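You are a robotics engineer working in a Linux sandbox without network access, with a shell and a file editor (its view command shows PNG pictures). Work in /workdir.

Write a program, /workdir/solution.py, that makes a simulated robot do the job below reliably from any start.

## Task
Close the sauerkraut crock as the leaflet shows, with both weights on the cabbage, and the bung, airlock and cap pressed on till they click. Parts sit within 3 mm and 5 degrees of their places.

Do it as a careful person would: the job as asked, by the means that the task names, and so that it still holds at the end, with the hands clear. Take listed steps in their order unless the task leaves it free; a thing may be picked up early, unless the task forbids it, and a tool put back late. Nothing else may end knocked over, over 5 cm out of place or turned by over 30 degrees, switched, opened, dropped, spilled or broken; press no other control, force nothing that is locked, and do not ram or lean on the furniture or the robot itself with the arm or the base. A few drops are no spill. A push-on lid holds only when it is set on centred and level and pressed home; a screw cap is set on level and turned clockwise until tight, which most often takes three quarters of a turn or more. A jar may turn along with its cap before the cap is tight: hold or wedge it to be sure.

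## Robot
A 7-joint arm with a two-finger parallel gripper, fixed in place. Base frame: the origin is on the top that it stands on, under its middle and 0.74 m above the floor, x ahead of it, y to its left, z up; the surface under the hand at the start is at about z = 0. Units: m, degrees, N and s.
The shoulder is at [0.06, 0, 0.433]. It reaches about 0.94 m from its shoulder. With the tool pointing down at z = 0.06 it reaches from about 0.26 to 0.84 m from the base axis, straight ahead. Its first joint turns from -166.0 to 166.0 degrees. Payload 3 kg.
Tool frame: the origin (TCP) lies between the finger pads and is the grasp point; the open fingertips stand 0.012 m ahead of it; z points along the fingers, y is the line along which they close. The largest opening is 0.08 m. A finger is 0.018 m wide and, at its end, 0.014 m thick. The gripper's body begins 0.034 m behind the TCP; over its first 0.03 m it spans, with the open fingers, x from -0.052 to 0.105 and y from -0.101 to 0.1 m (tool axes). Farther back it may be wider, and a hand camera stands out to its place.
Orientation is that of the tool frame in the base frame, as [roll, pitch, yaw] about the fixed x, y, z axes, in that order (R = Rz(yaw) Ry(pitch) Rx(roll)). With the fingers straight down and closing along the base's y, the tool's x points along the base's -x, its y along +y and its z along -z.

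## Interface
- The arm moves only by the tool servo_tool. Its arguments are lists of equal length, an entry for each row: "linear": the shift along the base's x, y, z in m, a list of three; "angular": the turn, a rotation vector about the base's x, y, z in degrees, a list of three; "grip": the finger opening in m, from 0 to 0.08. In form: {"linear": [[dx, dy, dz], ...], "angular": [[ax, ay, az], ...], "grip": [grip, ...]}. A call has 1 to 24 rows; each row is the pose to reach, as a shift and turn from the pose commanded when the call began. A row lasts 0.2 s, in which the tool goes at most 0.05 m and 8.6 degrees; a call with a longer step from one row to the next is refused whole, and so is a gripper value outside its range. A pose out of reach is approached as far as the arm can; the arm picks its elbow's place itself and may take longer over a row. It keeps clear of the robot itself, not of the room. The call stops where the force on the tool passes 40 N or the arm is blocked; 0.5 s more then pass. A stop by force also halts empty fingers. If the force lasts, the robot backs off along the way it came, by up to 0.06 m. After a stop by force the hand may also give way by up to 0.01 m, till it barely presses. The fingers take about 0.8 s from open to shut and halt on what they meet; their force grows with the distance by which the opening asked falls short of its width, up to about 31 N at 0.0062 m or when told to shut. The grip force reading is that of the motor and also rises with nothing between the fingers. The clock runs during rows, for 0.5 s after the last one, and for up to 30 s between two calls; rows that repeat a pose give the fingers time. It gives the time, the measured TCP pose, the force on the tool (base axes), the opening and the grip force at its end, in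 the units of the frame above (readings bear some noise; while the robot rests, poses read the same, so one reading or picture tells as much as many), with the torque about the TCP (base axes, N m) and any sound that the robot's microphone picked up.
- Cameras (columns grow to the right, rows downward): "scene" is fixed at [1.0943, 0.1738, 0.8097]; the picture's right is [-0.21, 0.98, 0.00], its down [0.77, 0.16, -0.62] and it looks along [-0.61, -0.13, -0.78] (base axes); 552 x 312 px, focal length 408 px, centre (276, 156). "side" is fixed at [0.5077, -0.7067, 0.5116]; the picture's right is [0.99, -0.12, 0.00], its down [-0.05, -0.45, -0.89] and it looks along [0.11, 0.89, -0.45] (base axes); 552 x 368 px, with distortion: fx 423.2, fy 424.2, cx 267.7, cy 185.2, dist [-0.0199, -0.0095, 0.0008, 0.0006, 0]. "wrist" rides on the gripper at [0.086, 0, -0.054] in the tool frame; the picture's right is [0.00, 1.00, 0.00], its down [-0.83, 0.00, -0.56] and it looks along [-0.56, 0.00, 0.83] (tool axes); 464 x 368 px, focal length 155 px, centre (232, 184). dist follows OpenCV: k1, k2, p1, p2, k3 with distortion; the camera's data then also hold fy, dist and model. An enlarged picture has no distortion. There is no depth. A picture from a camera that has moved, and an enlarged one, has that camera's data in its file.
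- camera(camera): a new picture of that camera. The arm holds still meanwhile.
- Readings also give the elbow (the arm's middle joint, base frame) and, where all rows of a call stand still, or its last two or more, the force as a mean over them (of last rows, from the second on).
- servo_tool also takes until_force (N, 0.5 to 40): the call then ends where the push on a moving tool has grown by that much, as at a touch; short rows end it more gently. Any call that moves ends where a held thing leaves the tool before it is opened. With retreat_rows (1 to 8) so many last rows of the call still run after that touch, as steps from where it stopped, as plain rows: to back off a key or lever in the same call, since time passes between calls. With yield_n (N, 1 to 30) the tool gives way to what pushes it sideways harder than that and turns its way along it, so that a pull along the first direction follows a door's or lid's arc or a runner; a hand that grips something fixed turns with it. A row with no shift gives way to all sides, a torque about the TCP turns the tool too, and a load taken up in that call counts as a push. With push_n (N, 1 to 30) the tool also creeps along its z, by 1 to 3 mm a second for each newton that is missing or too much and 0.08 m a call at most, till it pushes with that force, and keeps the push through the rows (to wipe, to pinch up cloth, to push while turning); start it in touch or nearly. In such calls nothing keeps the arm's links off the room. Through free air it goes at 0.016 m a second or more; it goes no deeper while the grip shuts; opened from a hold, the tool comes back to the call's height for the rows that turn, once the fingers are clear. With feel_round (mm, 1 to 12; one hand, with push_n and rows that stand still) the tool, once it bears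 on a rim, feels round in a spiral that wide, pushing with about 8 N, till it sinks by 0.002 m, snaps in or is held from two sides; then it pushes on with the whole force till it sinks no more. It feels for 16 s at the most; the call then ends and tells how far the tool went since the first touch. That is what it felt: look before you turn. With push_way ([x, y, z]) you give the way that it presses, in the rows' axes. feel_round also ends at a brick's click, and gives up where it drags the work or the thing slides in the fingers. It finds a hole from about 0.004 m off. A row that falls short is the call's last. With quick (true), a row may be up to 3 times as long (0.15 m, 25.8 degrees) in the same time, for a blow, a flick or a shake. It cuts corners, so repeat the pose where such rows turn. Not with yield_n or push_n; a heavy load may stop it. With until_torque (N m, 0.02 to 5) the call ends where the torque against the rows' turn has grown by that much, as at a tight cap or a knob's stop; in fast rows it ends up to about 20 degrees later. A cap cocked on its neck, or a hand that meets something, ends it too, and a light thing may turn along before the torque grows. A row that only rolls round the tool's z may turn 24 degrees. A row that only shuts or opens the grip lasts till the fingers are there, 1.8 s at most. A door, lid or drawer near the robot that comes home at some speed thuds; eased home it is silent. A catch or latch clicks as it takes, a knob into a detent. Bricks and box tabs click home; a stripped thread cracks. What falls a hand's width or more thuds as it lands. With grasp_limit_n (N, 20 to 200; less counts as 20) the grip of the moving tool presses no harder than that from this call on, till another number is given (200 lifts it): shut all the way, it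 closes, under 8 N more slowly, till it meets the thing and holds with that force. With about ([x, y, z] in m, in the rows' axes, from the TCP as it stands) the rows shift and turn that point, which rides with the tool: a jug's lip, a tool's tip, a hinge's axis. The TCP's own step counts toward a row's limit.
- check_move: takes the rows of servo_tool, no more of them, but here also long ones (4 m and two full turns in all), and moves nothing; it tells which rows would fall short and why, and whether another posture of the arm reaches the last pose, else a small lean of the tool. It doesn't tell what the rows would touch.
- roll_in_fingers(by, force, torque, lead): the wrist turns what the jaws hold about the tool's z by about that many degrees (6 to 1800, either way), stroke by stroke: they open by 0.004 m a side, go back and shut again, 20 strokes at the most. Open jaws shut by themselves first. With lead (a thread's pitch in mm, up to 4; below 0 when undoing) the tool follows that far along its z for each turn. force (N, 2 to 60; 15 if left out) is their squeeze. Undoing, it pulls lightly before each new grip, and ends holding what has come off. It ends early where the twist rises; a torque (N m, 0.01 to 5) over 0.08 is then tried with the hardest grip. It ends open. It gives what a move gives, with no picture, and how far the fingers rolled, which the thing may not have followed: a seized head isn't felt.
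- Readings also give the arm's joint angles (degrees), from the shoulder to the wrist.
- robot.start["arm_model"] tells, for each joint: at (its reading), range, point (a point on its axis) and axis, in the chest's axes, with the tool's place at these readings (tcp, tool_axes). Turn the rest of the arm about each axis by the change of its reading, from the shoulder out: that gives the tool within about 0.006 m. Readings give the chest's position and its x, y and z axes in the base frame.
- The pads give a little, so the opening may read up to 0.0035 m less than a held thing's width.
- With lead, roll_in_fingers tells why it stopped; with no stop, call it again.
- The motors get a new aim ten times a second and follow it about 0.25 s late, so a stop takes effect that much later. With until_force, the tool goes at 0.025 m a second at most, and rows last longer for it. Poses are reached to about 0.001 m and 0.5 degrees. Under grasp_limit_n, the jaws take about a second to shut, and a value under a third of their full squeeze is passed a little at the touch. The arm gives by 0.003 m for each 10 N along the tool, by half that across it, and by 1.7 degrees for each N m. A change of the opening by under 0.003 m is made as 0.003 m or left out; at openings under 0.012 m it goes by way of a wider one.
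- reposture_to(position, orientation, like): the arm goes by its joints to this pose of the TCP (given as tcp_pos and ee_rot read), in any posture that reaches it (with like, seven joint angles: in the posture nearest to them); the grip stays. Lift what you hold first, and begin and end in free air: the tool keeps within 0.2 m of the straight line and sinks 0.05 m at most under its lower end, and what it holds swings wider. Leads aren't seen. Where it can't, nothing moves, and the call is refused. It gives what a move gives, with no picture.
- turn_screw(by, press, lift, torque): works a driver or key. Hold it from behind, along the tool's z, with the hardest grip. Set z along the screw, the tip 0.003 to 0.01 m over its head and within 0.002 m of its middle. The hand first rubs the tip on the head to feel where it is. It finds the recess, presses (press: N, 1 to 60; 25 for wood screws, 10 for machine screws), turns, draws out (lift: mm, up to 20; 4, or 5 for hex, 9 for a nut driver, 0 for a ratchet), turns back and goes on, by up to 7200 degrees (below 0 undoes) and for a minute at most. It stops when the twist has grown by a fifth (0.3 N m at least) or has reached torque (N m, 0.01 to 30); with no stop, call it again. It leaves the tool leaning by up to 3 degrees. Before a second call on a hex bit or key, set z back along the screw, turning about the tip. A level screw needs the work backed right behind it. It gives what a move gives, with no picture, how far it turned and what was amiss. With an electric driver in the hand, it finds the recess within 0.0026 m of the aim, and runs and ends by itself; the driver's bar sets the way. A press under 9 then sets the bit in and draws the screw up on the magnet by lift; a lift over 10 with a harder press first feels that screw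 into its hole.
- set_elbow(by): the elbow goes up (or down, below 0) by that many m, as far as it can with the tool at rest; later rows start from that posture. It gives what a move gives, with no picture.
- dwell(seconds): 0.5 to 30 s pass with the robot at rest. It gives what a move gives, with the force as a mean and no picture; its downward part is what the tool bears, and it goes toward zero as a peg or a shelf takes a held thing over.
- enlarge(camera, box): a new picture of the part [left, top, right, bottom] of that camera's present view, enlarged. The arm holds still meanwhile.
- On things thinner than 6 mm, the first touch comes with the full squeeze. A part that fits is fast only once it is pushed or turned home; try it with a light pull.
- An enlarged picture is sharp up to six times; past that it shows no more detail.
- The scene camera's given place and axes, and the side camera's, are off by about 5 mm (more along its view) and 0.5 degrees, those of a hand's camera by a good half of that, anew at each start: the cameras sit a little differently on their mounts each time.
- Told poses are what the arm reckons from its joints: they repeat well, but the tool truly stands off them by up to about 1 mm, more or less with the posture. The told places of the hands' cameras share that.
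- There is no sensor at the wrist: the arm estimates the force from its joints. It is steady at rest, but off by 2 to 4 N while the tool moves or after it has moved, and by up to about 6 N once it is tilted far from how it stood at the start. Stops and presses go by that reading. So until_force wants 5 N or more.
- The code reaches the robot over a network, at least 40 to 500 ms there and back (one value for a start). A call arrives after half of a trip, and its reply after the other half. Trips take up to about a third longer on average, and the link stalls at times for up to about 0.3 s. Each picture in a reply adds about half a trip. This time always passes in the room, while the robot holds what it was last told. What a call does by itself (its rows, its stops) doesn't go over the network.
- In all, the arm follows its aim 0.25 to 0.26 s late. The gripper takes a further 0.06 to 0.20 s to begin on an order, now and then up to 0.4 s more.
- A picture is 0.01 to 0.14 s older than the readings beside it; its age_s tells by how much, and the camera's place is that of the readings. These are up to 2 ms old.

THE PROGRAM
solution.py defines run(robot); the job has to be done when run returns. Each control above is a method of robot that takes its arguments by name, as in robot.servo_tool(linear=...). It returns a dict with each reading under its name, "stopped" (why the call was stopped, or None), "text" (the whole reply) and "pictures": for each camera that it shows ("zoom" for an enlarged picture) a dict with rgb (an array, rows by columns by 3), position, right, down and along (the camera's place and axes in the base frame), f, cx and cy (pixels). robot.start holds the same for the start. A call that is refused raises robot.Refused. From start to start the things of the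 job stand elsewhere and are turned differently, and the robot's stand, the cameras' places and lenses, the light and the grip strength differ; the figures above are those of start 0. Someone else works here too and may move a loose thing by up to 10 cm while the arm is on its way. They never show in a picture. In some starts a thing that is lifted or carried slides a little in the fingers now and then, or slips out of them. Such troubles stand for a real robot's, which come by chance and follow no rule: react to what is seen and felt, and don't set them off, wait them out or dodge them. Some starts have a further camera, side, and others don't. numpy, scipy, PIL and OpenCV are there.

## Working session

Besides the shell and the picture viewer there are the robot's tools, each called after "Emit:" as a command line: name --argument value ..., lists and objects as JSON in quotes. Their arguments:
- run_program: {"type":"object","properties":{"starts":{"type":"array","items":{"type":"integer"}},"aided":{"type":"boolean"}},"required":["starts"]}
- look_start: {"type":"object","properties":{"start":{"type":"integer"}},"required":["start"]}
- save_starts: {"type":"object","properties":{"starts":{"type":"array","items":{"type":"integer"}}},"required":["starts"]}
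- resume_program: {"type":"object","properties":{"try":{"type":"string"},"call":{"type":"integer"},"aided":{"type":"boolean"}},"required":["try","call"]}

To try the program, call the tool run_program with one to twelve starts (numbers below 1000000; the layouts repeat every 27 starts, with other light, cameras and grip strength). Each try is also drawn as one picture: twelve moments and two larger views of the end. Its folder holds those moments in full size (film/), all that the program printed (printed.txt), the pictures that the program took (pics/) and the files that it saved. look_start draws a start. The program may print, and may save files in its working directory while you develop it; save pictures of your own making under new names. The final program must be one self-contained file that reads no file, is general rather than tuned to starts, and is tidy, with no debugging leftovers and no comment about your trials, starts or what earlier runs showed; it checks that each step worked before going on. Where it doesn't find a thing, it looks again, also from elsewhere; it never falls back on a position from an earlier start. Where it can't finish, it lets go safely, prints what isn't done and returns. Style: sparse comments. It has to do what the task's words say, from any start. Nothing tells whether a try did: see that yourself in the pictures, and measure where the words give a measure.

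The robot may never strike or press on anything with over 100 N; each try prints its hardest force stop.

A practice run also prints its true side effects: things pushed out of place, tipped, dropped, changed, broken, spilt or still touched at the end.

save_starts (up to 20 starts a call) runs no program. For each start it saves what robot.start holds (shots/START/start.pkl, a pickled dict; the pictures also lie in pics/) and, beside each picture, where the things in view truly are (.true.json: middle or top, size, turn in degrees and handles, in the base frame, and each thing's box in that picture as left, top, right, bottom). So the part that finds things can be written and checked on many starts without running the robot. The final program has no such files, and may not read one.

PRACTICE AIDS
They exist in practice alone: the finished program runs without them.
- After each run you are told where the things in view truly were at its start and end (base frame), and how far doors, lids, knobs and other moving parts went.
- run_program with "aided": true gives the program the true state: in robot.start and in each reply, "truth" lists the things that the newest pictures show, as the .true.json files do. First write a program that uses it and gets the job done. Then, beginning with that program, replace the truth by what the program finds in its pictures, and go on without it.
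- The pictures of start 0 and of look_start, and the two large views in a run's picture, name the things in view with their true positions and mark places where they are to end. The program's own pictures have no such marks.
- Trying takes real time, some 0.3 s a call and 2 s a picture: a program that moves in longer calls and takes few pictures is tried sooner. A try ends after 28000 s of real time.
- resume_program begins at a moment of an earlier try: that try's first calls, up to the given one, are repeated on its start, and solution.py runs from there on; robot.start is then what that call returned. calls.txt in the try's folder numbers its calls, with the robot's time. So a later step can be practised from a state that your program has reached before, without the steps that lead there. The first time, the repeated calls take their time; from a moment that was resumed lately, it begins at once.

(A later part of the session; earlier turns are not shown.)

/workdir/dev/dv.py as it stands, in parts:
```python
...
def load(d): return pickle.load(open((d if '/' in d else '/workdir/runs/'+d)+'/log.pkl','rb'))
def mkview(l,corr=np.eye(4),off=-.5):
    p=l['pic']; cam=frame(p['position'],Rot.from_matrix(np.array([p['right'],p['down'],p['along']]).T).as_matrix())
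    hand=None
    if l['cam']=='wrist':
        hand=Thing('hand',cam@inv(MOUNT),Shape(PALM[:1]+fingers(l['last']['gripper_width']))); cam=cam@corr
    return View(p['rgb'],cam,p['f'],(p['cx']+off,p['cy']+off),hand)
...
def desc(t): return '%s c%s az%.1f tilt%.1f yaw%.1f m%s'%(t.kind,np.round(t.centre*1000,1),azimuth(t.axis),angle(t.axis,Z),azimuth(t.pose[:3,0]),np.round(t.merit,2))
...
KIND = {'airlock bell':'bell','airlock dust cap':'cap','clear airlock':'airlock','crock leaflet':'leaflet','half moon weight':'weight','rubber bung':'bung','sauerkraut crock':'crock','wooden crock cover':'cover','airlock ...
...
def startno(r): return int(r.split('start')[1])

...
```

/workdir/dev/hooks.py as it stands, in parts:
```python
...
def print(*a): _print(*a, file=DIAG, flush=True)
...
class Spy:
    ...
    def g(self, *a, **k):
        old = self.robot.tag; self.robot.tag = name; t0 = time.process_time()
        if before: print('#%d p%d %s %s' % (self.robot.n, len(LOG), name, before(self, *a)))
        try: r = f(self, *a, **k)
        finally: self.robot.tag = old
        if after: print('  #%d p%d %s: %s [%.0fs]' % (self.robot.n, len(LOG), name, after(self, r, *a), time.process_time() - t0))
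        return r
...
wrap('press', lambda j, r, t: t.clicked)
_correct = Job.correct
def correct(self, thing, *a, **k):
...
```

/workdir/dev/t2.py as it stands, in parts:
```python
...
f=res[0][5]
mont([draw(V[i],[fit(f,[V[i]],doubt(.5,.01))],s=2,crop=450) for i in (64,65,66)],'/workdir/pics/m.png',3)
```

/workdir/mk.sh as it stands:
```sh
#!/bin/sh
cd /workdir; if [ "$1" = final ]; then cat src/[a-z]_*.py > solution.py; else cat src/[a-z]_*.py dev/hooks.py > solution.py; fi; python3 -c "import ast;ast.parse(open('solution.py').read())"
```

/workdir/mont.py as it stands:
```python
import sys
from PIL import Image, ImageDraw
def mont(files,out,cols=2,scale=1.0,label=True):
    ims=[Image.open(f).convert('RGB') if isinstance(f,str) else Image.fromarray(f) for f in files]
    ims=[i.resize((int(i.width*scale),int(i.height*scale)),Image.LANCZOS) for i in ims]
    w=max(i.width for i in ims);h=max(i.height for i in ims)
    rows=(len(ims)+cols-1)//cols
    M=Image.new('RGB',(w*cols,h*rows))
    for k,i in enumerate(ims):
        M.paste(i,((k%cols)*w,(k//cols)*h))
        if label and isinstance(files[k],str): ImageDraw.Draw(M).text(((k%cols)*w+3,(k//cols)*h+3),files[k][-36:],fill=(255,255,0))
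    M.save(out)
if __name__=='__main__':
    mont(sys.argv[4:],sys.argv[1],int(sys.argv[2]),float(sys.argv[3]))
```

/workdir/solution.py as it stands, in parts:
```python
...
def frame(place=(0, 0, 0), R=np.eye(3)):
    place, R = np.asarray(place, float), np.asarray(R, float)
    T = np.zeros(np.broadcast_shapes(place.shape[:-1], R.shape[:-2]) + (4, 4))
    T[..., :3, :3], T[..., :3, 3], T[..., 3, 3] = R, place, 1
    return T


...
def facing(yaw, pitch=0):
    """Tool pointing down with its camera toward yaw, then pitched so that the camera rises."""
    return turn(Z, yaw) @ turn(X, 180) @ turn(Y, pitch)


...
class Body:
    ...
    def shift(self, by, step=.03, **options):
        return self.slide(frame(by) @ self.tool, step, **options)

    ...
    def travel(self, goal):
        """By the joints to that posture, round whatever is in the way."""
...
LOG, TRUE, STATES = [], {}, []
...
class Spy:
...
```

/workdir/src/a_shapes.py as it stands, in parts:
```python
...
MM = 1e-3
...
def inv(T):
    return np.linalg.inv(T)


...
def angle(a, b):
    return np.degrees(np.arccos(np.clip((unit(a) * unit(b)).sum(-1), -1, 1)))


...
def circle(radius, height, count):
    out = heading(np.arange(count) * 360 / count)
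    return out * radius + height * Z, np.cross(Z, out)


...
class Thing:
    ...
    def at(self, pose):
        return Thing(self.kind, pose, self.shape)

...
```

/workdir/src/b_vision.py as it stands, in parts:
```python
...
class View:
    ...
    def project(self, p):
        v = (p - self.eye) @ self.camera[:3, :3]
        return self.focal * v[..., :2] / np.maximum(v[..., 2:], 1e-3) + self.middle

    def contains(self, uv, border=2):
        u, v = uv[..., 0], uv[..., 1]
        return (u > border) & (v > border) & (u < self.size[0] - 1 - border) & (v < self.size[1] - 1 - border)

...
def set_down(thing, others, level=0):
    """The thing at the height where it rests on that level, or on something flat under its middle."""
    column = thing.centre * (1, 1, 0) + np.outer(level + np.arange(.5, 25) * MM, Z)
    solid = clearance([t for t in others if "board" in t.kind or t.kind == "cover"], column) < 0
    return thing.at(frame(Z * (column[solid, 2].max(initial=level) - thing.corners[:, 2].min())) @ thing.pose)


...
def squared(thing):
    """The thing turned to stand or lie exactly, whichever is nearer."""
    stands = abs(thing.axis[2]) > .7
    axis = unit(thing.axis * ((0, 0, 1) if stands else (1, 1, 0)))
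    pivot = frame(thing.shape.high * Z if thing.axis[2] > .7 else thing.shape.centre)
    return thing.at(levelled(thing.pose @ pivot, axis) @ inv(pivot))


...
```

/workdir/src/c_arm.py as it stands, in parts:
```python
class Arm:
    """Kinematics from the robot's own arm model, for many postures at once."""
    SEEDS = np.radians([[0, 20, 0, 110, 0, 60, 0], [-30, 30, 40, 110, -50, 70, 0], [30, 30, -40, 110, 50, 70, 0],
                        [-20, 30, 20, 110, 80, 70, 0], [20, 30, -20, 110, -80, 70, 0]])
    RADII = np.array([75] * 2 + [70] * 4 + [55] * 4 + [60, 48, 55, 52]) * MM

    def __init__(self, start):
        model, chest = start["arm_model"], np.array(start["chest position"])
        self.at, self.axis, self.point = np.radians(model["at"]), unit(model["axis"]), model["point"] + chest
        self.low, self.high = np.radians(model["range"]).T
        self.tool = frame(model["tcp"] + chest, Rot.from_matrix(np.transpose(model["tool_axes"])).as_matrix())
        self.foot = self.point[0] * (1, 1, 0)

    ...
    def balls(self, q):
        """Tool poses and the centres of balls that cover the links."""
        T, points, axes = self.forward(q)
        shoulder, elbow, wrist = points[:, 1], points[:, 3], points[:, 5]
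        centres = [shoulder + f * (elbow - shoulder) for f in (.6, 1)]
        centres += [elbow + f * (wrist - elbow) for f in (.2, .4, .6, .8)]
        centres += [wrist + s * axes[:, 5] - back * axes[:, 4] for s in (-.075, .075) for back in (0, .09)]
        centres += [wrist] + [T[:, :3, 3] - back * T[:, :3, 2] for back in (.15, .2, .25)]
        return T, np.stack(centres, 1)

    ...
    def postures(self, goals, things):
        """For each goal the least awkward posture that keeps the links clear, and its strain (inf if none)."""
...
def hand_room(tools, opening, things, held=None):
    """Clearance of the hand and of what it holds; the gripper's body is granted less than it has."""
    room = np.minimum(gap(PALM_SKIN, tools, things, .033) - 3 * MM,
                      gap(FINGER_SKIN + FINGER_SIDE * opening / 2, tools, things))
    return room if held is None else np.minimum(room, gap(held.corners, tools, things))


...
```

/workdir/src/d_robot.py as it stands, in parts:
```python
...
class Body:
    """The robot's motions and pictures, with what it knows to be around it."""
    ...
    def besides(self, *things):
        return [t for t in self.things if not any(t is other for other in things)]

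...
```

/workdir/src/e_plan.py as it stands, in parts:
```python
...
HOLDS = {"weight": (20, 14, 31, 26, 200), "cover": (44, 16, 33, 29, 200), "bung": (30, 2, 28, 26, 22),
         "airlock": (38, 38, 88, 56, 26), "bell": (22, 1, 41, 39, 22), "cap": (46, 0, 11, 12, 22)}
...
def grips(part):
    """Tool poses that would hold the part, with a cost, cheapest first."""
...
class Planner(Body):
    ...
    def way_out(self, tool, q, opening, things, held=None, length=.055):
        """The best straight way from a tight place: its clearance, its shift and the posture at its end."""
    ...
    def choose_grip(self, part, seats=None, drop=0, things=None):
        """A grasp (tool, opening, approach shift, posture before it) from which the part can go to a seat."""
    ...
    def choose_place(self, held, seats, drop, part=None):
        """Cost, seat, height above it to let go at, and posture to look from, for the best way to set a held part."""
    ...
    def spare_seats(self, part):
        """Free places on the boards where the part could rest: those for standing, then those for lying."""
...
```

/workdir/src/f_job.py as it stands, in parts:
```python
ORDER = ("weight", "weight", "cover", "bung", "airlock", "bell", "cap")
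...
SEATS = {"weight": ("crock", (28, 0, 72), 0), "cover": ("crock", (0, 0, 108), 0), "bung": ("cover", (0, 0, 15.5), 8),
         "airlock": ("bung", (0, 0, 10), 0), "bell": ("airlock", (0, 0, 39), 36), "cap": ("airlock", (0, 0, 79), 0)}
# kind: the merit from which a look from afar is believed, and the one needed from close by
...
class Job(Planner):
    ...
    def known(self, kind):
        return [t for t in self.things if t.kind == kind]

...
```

View /workdir/runs/010_start0/film.png

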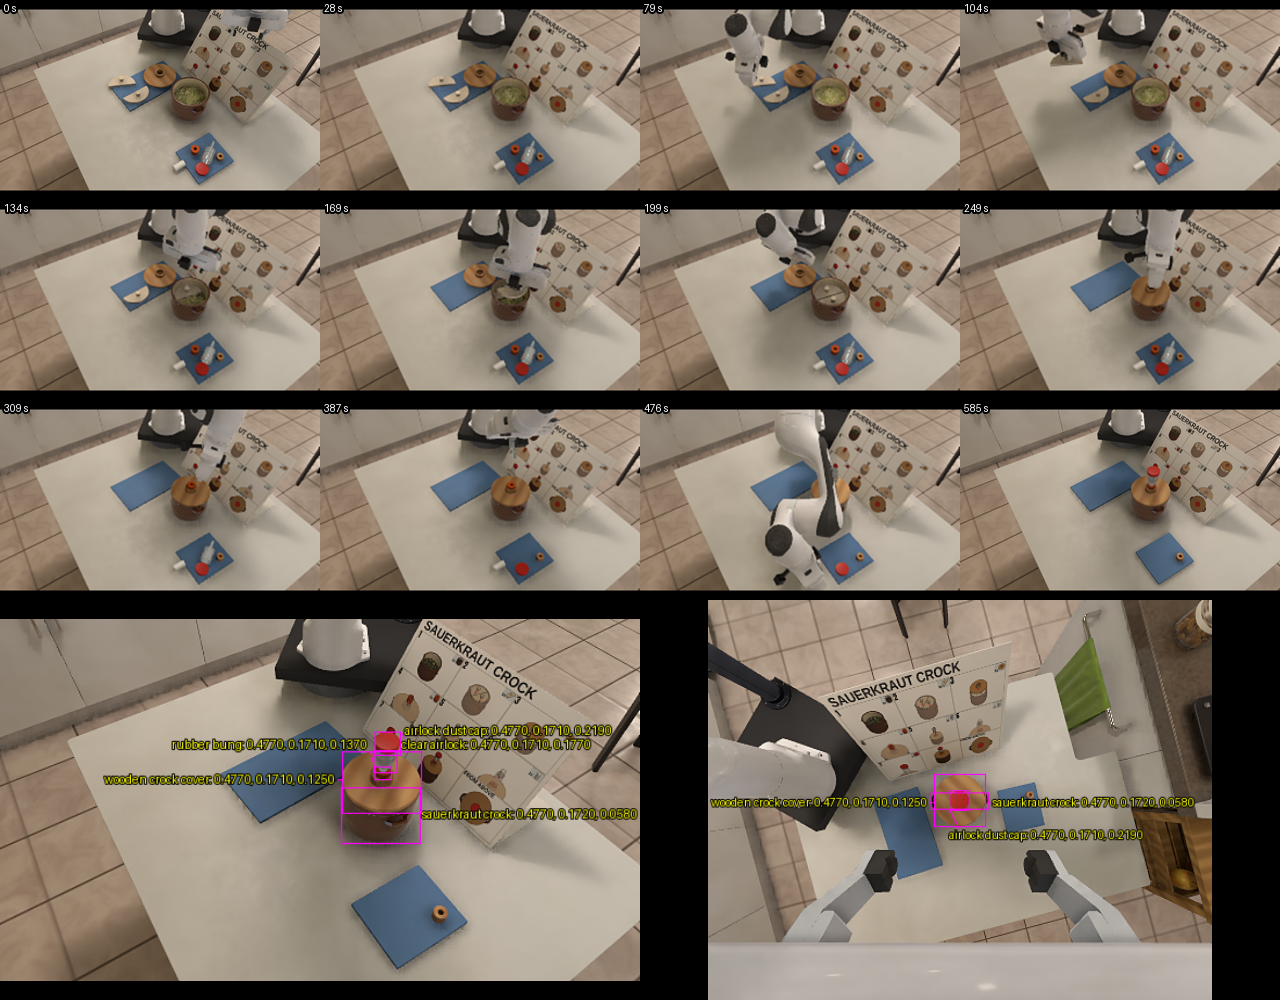

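```bash
cd /workdir && cat > dev/trace.py <<'E'
from dv import *
L=load(sys.argv[1]); last={}
for i,l in enumerate(L):
    ch=[]
    for t in l['truth'] or []:
        k=KIND.get(t['name'])
        if k in sys.argv[2:]:
            c=tuple(np.round(np.array(t['centre'])*1000).astype(int).tolist())+(t['tilt'],)
            if last.get(k)!=c: ch.append((k,c))
            last[k]=c
    if ch: print(i,'#%d'%l['n'],l['tag'],ch)
E
cd dev; python3 trace.py 010_start2 crock cover bell airlock; sed -n '/choose_grip: cover/,/choose_grip: cap/p' ../runs/010_start2/diag.txt | grep -v "misfit\|pick" | cut -c1-150
```

```text
0 #5 calibrate [('crock', (323, 462, 58, 0)), ('cover', (262, 250, 25, 0)), ('bell', (336, 590, 29, 0)), ('airlock', (280, 764, 19, 90))]
31 #106 measure_held [('cover', (261, 250, 80, 0))]
32 #110 measure_held [('cover', (281, 529, 210, 0))]
34 #120 inspect [('cover', (324, 460, 125, 0))]
45 #174 inspect [('cover', (324, 461, 125, 0))]
50 #193 measure_held [('airlock', (281, 765, 73, 90))]
51 #198 measure_held [('airlock', (324, 462, 225, 4))]
53 #201 measure_held [('airlock', (323, 461, 225, 0))]
55 #211 inspect [('cover', (322, 460, 125, 0)), ('airlock', (322, 460, 179, 0))]
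58 #234 inspect [('airlock', (322, 460, 177, 0))]
63 #254 measure_held [('bell', (336, 590, 84, 0))]
64 #257 measure_held [('bell', (322, 460, 270, 1))]
66 #269 inspect [('bell', (324, 459, 193, 0))]
79 #325 inspect [('cover', (323, 460, 125, 0)), ('airlock', (323, 460, 177, 0))]
  #96 p30 choose_grip: cover lean 0 roll 0 beta -0 s 32 open 58 room 5.0 (state 2) [1s]
  #106 p32 measure_held: o[-0.3  0.  31.8] axis[ -0.    0.1 -89.9] m0.84  err[-0.1  1.1  0.3] tilt0 [1s]
  #110 p33 measure_held: o[-0.3  0.1 31.8] axis[ -0.1   0.  -89.9] m0.83  err[-0.4  0.5  0.5] tilt0 [1s]
     correct crock True [0.8 0.1 0.3] m0.86
  #117 p34 lower: let go at [ 0.5 -0.3  0. ] from seat [0s]
  #123 p36 inspect: True cover c[323.2 460.9 123.8] az46 tilt0.2 m0.80 err[-0.8  0.9 -1.2] tilt0 [4s]
     correct crock True [-0.5 -0.1  0. ] m0.72
  #130 p38 inspect: True bung c[388.4 600.1  22.4] az0 tilt0.0 m0.86 err[-0.6  0.1  0.4] tilt0 [3s]
  #130 p38 choose_grip: bung lean 0 roll 0 beta 0 s 27 open 44 room 6.6 (state 3) [2s]
  #139 p40 measure_held: o[-0.8 -0.5 27.2] axis[ -0.    1.4 -88.6] m0.81  err[-1.1 -0.4 -0.1] tilt2 [1s]
  #142 p41 measure_held: o[-0.8 -0.5 27.2] axis[ -0.1   1.6 -88.4] m0.87  err[-0.9  0.4  0. ] tilt0 [1s]
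     correct cover True [-0.3  0.1  0.3] m0.77
  #149 p42 lower: let go at [-0.1  0.2  0. ] from seat [0s]
  #155 p44 inspect: True bung c[322.9 461.3 139. ] az-88 tilt0.0 m0.82 err[-1.1  0.3  1. ] tilt0 [3s]
     correct cover True [0.3 0.1 0.3] m0.62
     correct bung True [0.  0.  0.1] m0.87
     #170 servo_tool z=163.1 F=[-1.9 -9.  19. ]  ['heard: snap']
  #171 p45 press: True [0s]
  #177 p47 inspect: True bung c[323.3 461.  137.8] az-88 tilt0.0 m0.82 err[-0.7 -0.   0.8] tilt0 [3s]
     correct cover True [ 0.2 -0.  -0.1] m0.62
  #184 p49 inspect: True airlock c[279.  763.7  20.2] az178 tilt89.9 m0.58 err[-1.  -0.3  1.2] tilt90 [4s]
  #184 p49 choose_grip: airlock lean 14 roll 10 beta 80 s 65 open 52 room 2.8 (state 4) [2s]
  #193 p51 measure_held: o[-65.1   0.5  15.1] axis[ 79.8  -0.4 -10.2] m0.70  err[-0.4 -0.1  0.7] tilt90 [1s]
  #198 p52 measure_held: o[-65.7   0.4  10.9] axis[83.2 -0.2 -6.8] m0.77  err[-0.4  0.4 -1. ] tilt4 [1s]
     correct cover True [ 0.1  0.1 -0. ] m0.63
  #201 p54 measure_held: o[-65.7   0.4  10.9] axis[83.1 -0.2 -6.9] m0.77  err[ 0.3  0.2 -0.6] tilt0 [1s]
     correct cover True [ 0.  -0.2  0. ] m0.58
     #206 servo_tool z=200.5 F=[-4.7  0.4  1.6] stopped in row 22: the force on the tool changed by as much as was asked; the commanded pose now lies 
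  #208 p55 lower: let go at [-1.1 -2.7  0. ] from seat [0s]
  #214 p57 inspect: True airlock c[322.  461.  178.8] az-89 tilt0.1 m0.80 err[-0.   1.  -0.2] tilt0 [3s]
     correct bung False [0. 0. 0.] m0.39
     correct airlock True [-0.1 -0.3  0.2] m0.76
     #229 servo_tool z=233.2 F=[-2.1 -5.3 15.3]  ['heard: snap']
  #230 p58 press: True [1s]
  #237 p60 inspect: True airlock c[322.2 460.6 177.5] az-89 tilt0.1 m0.80 err[0.2 0.6 0.5] tilt0 [3s]
     correct bung False [0. 0. 0.] m0.39
  #245 p62 inspect: True bell c[335.5 590.1  29.2] az-0 tilt0.0 m0.80 err[-0.5  0.1  0.2] tilt0 [3s]
  #245 p62 choose_grip: bell lean 20 roll 0 beta -20 s 37 open 36 room 6.6 (state 5) [1s]
  #254 p64 measure_held: o[13.8 -0.1 34.4] axis[-20.9  -0.  -69.1] m0.79  err[-0.1  0.5  0. ] tilt0 [0s]
  #257 p65 measure_held: o[13.6 -0.1 34.7] axis[-21.3   0.1 -68.7] m0.75  err[-1.  -0.1  0.2] tilt1 [0s]
     correct airlock True [-0.  -0.4  0.4] m0.76
  #265 p66 lower: let go at [-0.   0.4  0. ] from seat [0s]
  #271 p68 inspect: True bell c[323.7 459.8 193.5] az-14 tilt0.0 m0.73 err[-0.3  0.8  0.5] tilt0 [3s]
     correct airlock True [-0.2  0.6 -0. ] m0.84
  #275 p69 inspect: False cap c[354.8 677.6  12.4] az-0 tilt0.4 m0.96 err[45.8 34.6 -1.6] tilt0 [1s]
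#275 p69 find ('cap', array([0.4, 0.7, 0. ]))
  #282 p72 inspect: True cap c[308.1 642.3  13.1] az0 tilt0.0 m0.90 err[-0.9 -0.7 -0.9] tilt0 [3s]
  #282 p72 find: cap c[308.1 642.3  13.1] az0 tilt0.0 m0.90 err[-0.9 -0.7 -0.9] tilt0 [4s]
  #282 p72 choose_grip: cap lean 10 roll -0 beta 10 s 15 open 60 room 1.4 (state 6) [2s]
```

```bash
cd /workdir && python3 - <<'E'
s=open('src/f_job.py').read()
s=s.replace('"cap": ("airlock", (0, 0, 79), 0)','"cap": ("airlock", (0, 0, 80), 0)')
open('src/f_job.py','w').write(s)
s=open('dev/hooks.py').read()
s=s.replace("_correct = Job.correct","""_slide = Body.slide
def slide(self, goal, *a, **k):
    r = _slide(self, goal, *a, **k)
    if self.robot.tag == 'lower' and self.held: print('     slide dev', ((self.tool - goal) @ self.held.pose)[:3, 3] * 1000, 'rot', Rot.from_matrix((self.tool @ inv(goal))[:3, :3]).as_rotvec(degrees=True), 'F', np.array(self.reply['ft_force']))
    return r
Body.slide = slide
_correct = Job.correct""")
open('dev/hooks.py','w').write(s)
open('dev/plantest.py','w').write('''from dv import *
class R: pass
def job(s):
    r=R(); r.start=pickle.load(open(f'/workdir/shots/{s%27}/start.pkl','rb')); r.start.setdefault('text','')
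    j=Job(r); j.things=[Thing(k,p) for k,p in pickle.load(open(f'/workdir/dev/world_{s}.pkl','rb'))]
    j.stack=j.known('crock')
    for t in j.things:
        if t.kind in HOLDS and min(angle(t.axis,Z),abs(angle(t.axis,Z)-90))<3: t.pose=set_down(squared(t),j.besides(t)).pose
    return j
if __name__=='__main__':
  for s in [int(a) for a in sys.argv[1:]]:
    j=job(s); print('== start',s)
    for k in ORDER:
        part=[t for t in j.known(k) if t not in j.stack][0]; t0=time.time()
        seats,drop=j.seats(k),SEATS[k][2]*MM; g=j.choose_grip(part,seats,drop); how='direct'
        if g is None:
            for seats in j.spare_seats(part):
                drop=.004; g=j.choose_grip(part,seats,drop); how='STAGE %d'%len(seats)
                if g: break
        if g is None: print('  ',k,'NO GRIP',desc(part),'%.0fs'%(time.time()-t0),flush=True)
        else:
            held=part.at(inv(g[0])@part.pose); c,seat,h,q=j.choose_place(held,seats,drop,part); loc=inv(held.pose)
            lean=angle(g[0][:3,2],-Z)
            if how!='direct' or time.time()-t0>5 or lean>30: print('   %-7s %s lean %.0f roll %.0f beta %.0f s %.0f open %.0f room %.1f | place cost %.1f drop %.0f r %.2f  %.0fs'%(k,how,lean,90-angle(g[0][:3,1],Z),np.degrees(np.arctan2(loc[2,0],-loc[2,2])),loc[2,3]*1000,g[1]*1000,1000*hand_room(g[0],g[1],j.things),c,(h or 0)*1000,np.linalg.norm(part.centre-j.arm.foot),time.time()-t0),flush=True)
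        part.pose=j.seats(k)[0]; j.stack.append(part)
''')
E
cd dev; export OMP_NUM_THREADS=1; (timeout 500 python3 plantest.py 1 19 11 15 13 4 > /tmp/p0.txt 2>&1 &) ; timeout 500 python3 plantest.py 10 12 17 9 27 > /tmp/p1.txt 2>&1; sleep 45; cat /tmp/p0.txt /tmp/p1.txt
```

```text
== start 1
   cap NO GRIP cap c[428.5 704.6   5.5] az-83.2 tilt0.0 yaw-0.0 m0 10s
== start 19
   cap NO GRIP cap c[404.5 735.1   5.5] az129.5 tilt0.0 yaw-0.0 m0 8s
== start 11
   bung    STAGE 8 lean 11 roll 10 beta 90 s 24 open 36 room 2.2 | place cost 0.0 drop 0 r 0.73  30s
   bell NO GRIP bell c[451.3 691.7  11.4] az2.4 tilt90.0 yaw-87.6 m0 16s
   cap     direct lean 30 roll 0 beta 30 s 16 open 60 room 2.0 | place cost 0.0 drop 0 r 0.69  4s
== start 10
   airlock NO GRIP airlock c[305.7 799.7  19. ] az164.9 tilt90.0 yaw-105.1 m0 9s
   cap     direct lean 40 roll 0 beta 40 s 15 open 60 room 1.2 | place cost 0.2 drop 0 r 0.79  2s
== start 12
== start 17
== start 9
   bell    STAGE 8 lean 40 roll -0 beta 130 s 2 open 36 room 1.9 | place cost 0.9 drop 2 r 0.41  22s
== start 27
```

```bash
cd /workdir/dev && cat > why.py <<'E'
from plantest import *
def topview(j,part):
    im=np.full((420,420,3),255,np.uint8); c=part.centre
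    for t in j.things:
        P=cv2.convexHull(np.round(((t.corners-c)[:,:2]*(1,-1))*800+210).astype(np.int32)); cv2.polylines(im,[P],True,(255,0,0) if t is part else (0,0,0),1,cv2.LINE_AA)
        cv2.putText(im,t.kind[:5],tuple(P[0,0]),0,.35,(0,100,0))
    cv2.circle(im,tuple(np.round((part.top-c)[:2]*(1,-1)*800+210).astype(int)),3,(255,0,0),-1)
    cv2.line(im,(210,210),tuple(np.round((j.arm.foot-c)[:2]*(1,-1)*800+210).astype(int)),(0,0,255))
    return im
ims=[]
for a in sys.argv[1:]:
    s,k=a.split(':'); j=job(int(s))
    for kk in ORDER:
        part=[t for t in j.known(kk) if t not in j.stack][0]
        if kk==k: break
        part.pose=j.seats(kk)[0]; j.stack.append(part)
    tools,cost=grips(part); w=HOLDS[k][0]*MM
    room=np.concatenate([hand_room(tools[i:i+300],w+.006,j.things) for i in range(0,len(tools),300)])
    ok=np.flatnonzero(room>MM); print(a,'r %.3f'%np.linalg.norm(part.centre-j.arm.foot),'grips',len(tools),'room',len(ok),'best %.1f'%(room.max()*1000),end=' ')
    if len(ok):
        q,st=j.arm.postures(tools[ok],j.things); q2,st2=j.arm.postures(tools[ok],[]); print('ik',np.isfinite(st).sum(),'ik free',np.isfinite(st2).sum(),'max lean with room %.0f'%angle(tools[ok,:3,2],-Z).max(),end=' ')
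        for i in np.argsort(st)[:min(4,np.isfinite(st).sum())]:
            t=tools[ok[i]]; held=part.at(inv(t)@part.pose); loc=inv(held.pose)
            print('\n   lean %.0f beta %.0f'%(angle(t[:3,2],-Z),np.degrees(np.arctan2(loc[2,0],-loc[2,2]))),'in %.1f out %.1f'%(1000*j.way_out(t,q[i],w+.006,j.things)[0],1000*j.way_out(t,q[i],w,j.besides(part),held)[0]),'place',j.choose_place(held,j.seats(k),SEATS[k][2]*MM,part)[0],end='')
    print(); ims.append(topview(j,part))
mont(ims,'/workdir/pics/m.png',4)
E
OMP_NUM_THREADS=1 python3 why.py 1:cap 19:cap 11:bell 10:airlock 15:bell 7:airlock 11:bung 9:bell; cat /tmp/p0.txt | tail -8
```

```text
1:cap r 0.795 grips 3864 room 43 best 2.7 ik 0 ik free 20 max lean with room 50 
19:cap r 0.812 grips 3864 room 18 best 2.4 ik 0 ik free 5 max lean with room 50 
11:bell r 0.795 grips 4818 room 126 best 2.8 ik 0 ik free 32 max lean with room 40 
10:airlock r 0.837 grips 4824 room 976 best 3.2 ik 0 ik free 0 max lean with room 51 
15:bell r 0.609 grips 4818 room 0 best -0.8 
7:airlock r 0.700 grips 4824 room 0 best -3.2 
11:bung r 0.729 grips 4986 room 100 best 3.6 ik 46 ik free 73 max lean with room 37 
   lean 5 beta 100 in 3.6 out 5.9 place inf
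   lean 11 beta 100 in 3.6 out 5.9 place inf
   lean 11 beta 100 in 3.8 out 5.9 place inf
   lean 11 beta 100 in 3.6 out 5.9 place inf
9:bell r 0.408 grips 4818 room 3 best 2.6 ik 3 ik free 3 max lean with room 40 
   lean 40 beta 130 in 2.6 out 4.8 place inf
   lean 20 beta -110 in 2.6 out 4.4 place inf
   lean 20 beta -110 in 2.6 out 5.6 place inf
   bell NO GRIP bell c[451.3 691.7  11.4] az2.4 tilt90.0 yaw-87.6 m0 16s
   cap     direct lean 30 roll 0 beta 30 s 16 open 60 room 2.0 | place cost 0.0 drop 0 r 0.69  4s
== start 15
   bell NO GRIP bell c[302.2 558.5  11.4] az85.1 tilt90.0 yaw-4.9 m0 28s
   cap     direct lean 30 roll 0 beta 30 s 16 open 60 room 1.8 | place cost 0.0 drop 0 r 0.75  3s
== start 13
   bell NO GRIP bell c[340.9 747.5  11.4] az81.0 tilt90.0 yaw-9.0 m0 12s
   cap     direct lean 40 roll 0 beta 40 s 16 open 60 room 1.8 | place cost 0.1 drop 0 r 0.78  3s
```

View /workdir/pics/m.png

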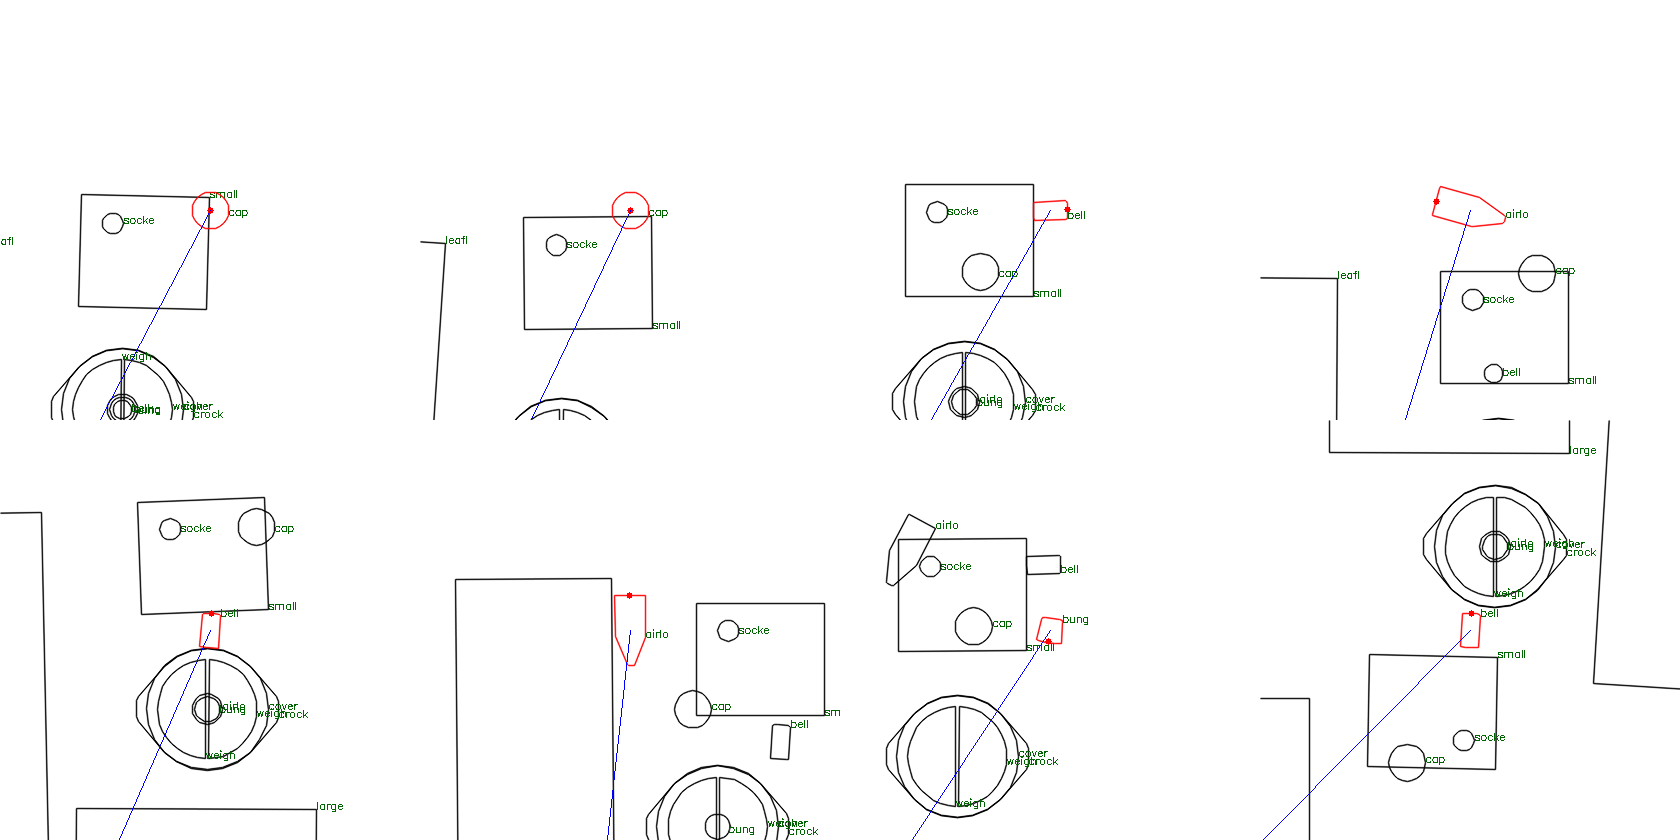

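```bash
cd /workdir && python3 - <<'E'
s=open('src/c_arm.py').read()
s=s.replace("RADII = np.array([75] * 2 + [70] * 4 + [55] * 4 + [60, 48, 55, 52]) * MM","RADII = np.array([70] * 2 + [60] * 2 + [60] * 4 + [55] * 4 + [58, 48, 52, 52]) * MM")
s=s.replace('''        centres = [shoulder + f * (elbow - shoulder) for f in (.6, 1)]
        centres += [elbow + f * (wrist - elbow) for f in (.2, .4, .6, .8)]
''','''        centres = [shoulder + out * axes[:, 2] for out in (.17, .26)] + [elbow + s * axes[:, 3] for s in (-.055, .055)]
        centres += [wrist - back * axes[:, 4] for back in (.35, .29, .23, .17)]
''')
open('src/c_arm.py','w').write(s)
E
cat > dev/t6.py <<'E'
from dv import *
ims=[]
for r in sorted(glob.glob('/workdir/runs/00[2-7]_*')):
    try: L=load(r)
    except Exception: continue
    st=pickle.load(open(f'/workdir/shots/{startno(r)%27}/start.pkl','rb')); arm=Arm(st)
    for l in L:
        if isinstance(l,dict) and l['cam'] in('scene','side') and l['pic']['f']<500:
            v=mkview(l); T,B=arm.balls(np.radians(l['last']['joint angles'])[None]); uv=v.project(B[0]); n=v.contains(uv).sum()
            im=v.rgb.copy()
            for u,b,rad in zip(uv,B[0],arm.RADII): cv2.circle(im,tuple(np.round(u).astype(int)),int(v.focal*rad/((b-v.eye)@v.camera[:3,2])),(0,255,0),1,cv2.LINE_AA)
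            ims.append((n,cv2.resize(im,(552,340))))
print(len(ims),sorted(n for n,_ in ims)[-12:])
ims.sort(key=lambda a:-a[0]); mont([im for _,im in ims[:6]],'/workdir/pics/m.png',3)
E
cd dev && python3 t6.py
```

```text
Traceback (most recent call last):
  File "/workdir/dev/t6.py", line 8, in <module>
    if isinstance(l,dict) and l['cam'] in('scene','side') and l['pic']['f']<500:
                              ~^^^^^^^
KeyError: 'cam'
```

View /workdir/pics/m.png

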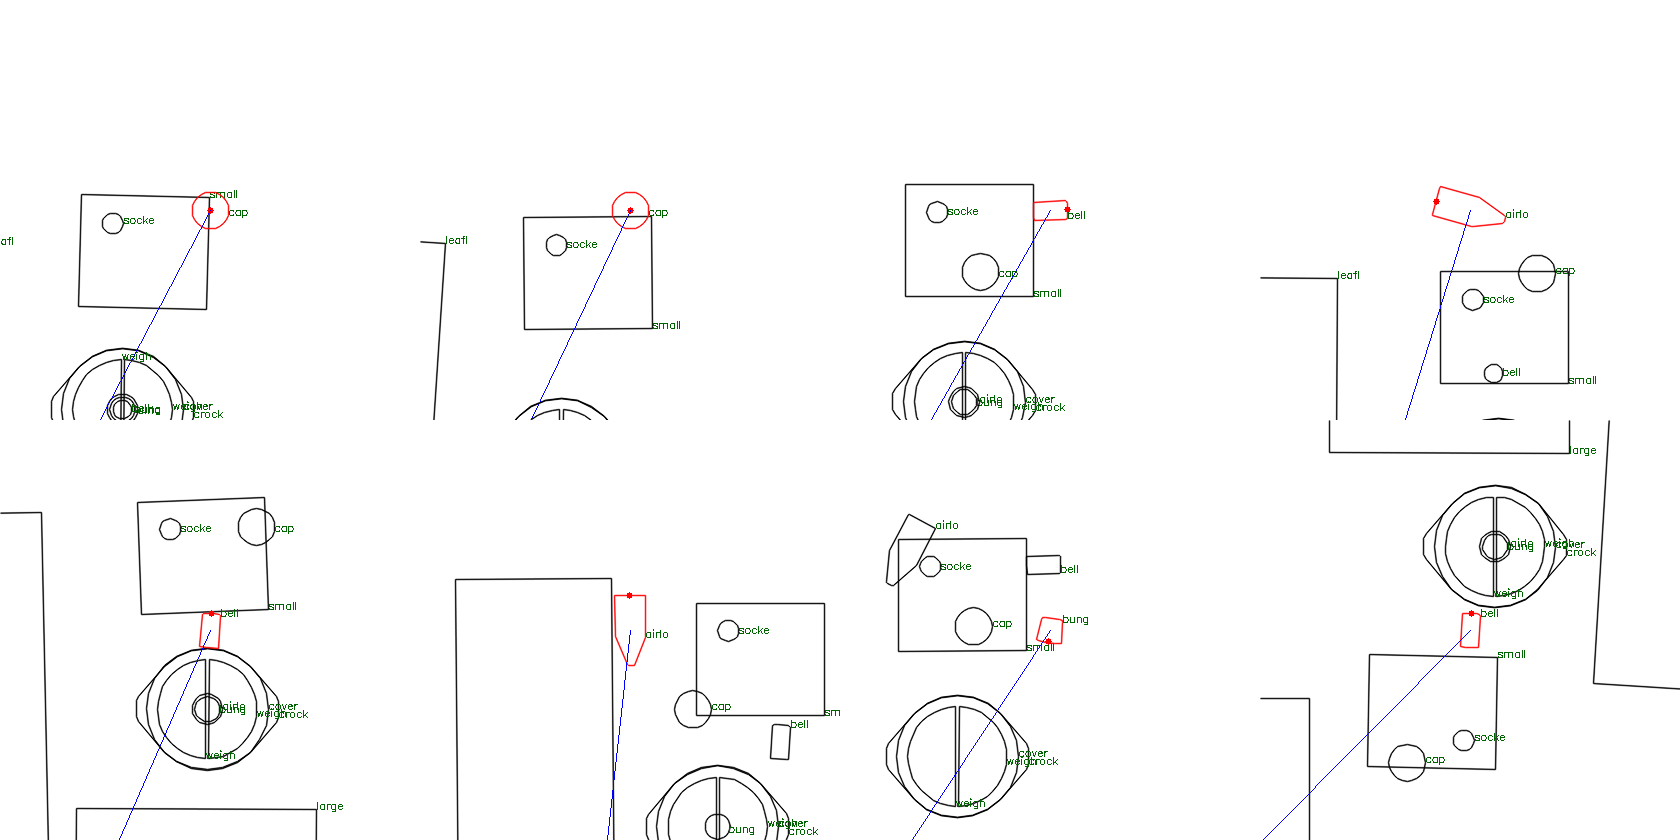

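```bash
cd /workdir && ./mk.sh && cat >> solution.py <<'E'

def run(robot):
    r = Spy(robot); j = Job(r); j.things.append(Thing("unseen")); j.shift(Z * .15)
    for place, yaw, pitch in (((.72, .0, .33), 0, 20), ((.62, -.15, .33), 90, 35), ((.62, .1, .33), -90, 35), ((.8, .1, .33), 0, 45)):
        q, s = j.arm.postures((frame(place) @ facing(yaw, pitch))[None], [])
        j.travel(q[0]); print(np.degrees(q[0]), np.degrees(j.joints))
        r.camera(camera="side"); r.camera(camera="scene")
    pickle.dump(LOG, open('log.pkl', 'wb'))
E
```

```text
(no output)
```

Emit:
run_program --starts '[0]' --aided true

```text
start 0: the program ran to its end; ended at 27 s after 18 calls; force stops 0; side effects: none; picture: runs/011_start0/film.png
truly, at the start (base frame, m): sauerkraut crock middle [0.477, 0.172, 0.058], turned -146.0 degrees; half moon weight middle [0.391, -0.145, 0.024], turned -160.0 degrees; half moon weight middle [0.466, -0.045, 0.024], turned 48.0 degrees; wooden crock cover middle [0.325, 0.02, 0.025], turned 48.0 degrees; airlock bell middle [0.741, 0.173, 0.011], turned 43.0 degrees; rubber bung middle [0.677, 0.221, 0.022], turned 43.0 degrees; clear airlock middle [0.672, 0.274, 0.027], turned -107.0 degrees; airlock dust cap middle [0.738, 0.254, 0.014], turned 43.0 degrees; crock leaflet middle [0.3, 0.323, 0.133], turned 46.0 degrees
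truly, at the end (base frame, m): sauerkraut crock middle [0.477, 0.172, 0.058], turned -146.0 degrees; half moon weight middle [0.391, -0.145, 0.024], turned -160.0 degrees; half moon weight middle [0.466, -0.045, 0.024], turned 48.0 degrees; wooden crock cover middle [0.325, 0.02, 0.025], turned 48.0 degrees; airlock bell middle [0.741, 0.173, 0.011], turned 43.0 degrees; rubber bung middle [0.677, 0.221, 0.022], turned 43.0 degrees; clear airlock middle [0.672, 0.274, 0.027], turned -107.0 degrees; airlock dust cap middle [0.738, 0.254, 0.014], turned 43.0 degrees; airlock board middle [0.685, 0.259, 0.014], turned 43.0 degrees
```

```bash
cd /workdir && ./mk.sh; cat runs/011_start0/diag.txt; cat > dev/t6.py <<'E'
from dv import *
ims=[]
L=load('011_start0'); st=pickle.load(open(f'/workdir/shots/0/start.pkl','rb')); arm=Arm(st)
for l in L:
    v=mkview(l); T,B=arm.balls(np.radians(l['last']['joint angles'])[None]); uv=v.project(B[0]); im=v.rgb.copy()
    for i,(u,b,rad) in enumerate(zip(uv,B[0],arm.RADII)): cv2.circle(im,tuple(np.round(u).astype(int)),int(v.focal*rad/((b-v.eye)@v.camera[:3,2])),(255,0,0) if i in(8,9) else (0,0,255) if i in (10,11) else (0,200,0),1,cv2.LINE_AA)
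    ims.append(cv2.resize(im,(460,300)))
mont(ims[::2]+ims[1::2],'/workdir/pics/m.png',4)
E
cd dev && python3 t6.py
```

```text
[   5.8   18.2   -5.9  116.9    3.9   25.  -182.7] [   4.4   18.2   -4.5  116.9    2.5   25.1 -181.8]
[-27.7  20.1   3.8 107.6  32.2  71.2  50.3] [-27.2  20.1   3.2 107.6  32.7  71.3  50. ]
[ 23.   17.1  -3.8 112.4 -34.6  67.6 -52.3] [ 22.1  17.1  -2.7 112.5 -35.   67.7 -52.4]
[   7.9   31.3   -6.5  104.3  -55.1   -0.8 -120.9] [   7.2   31.3   -5.9  104.2  -56.4   -0.9 -120. ]
```

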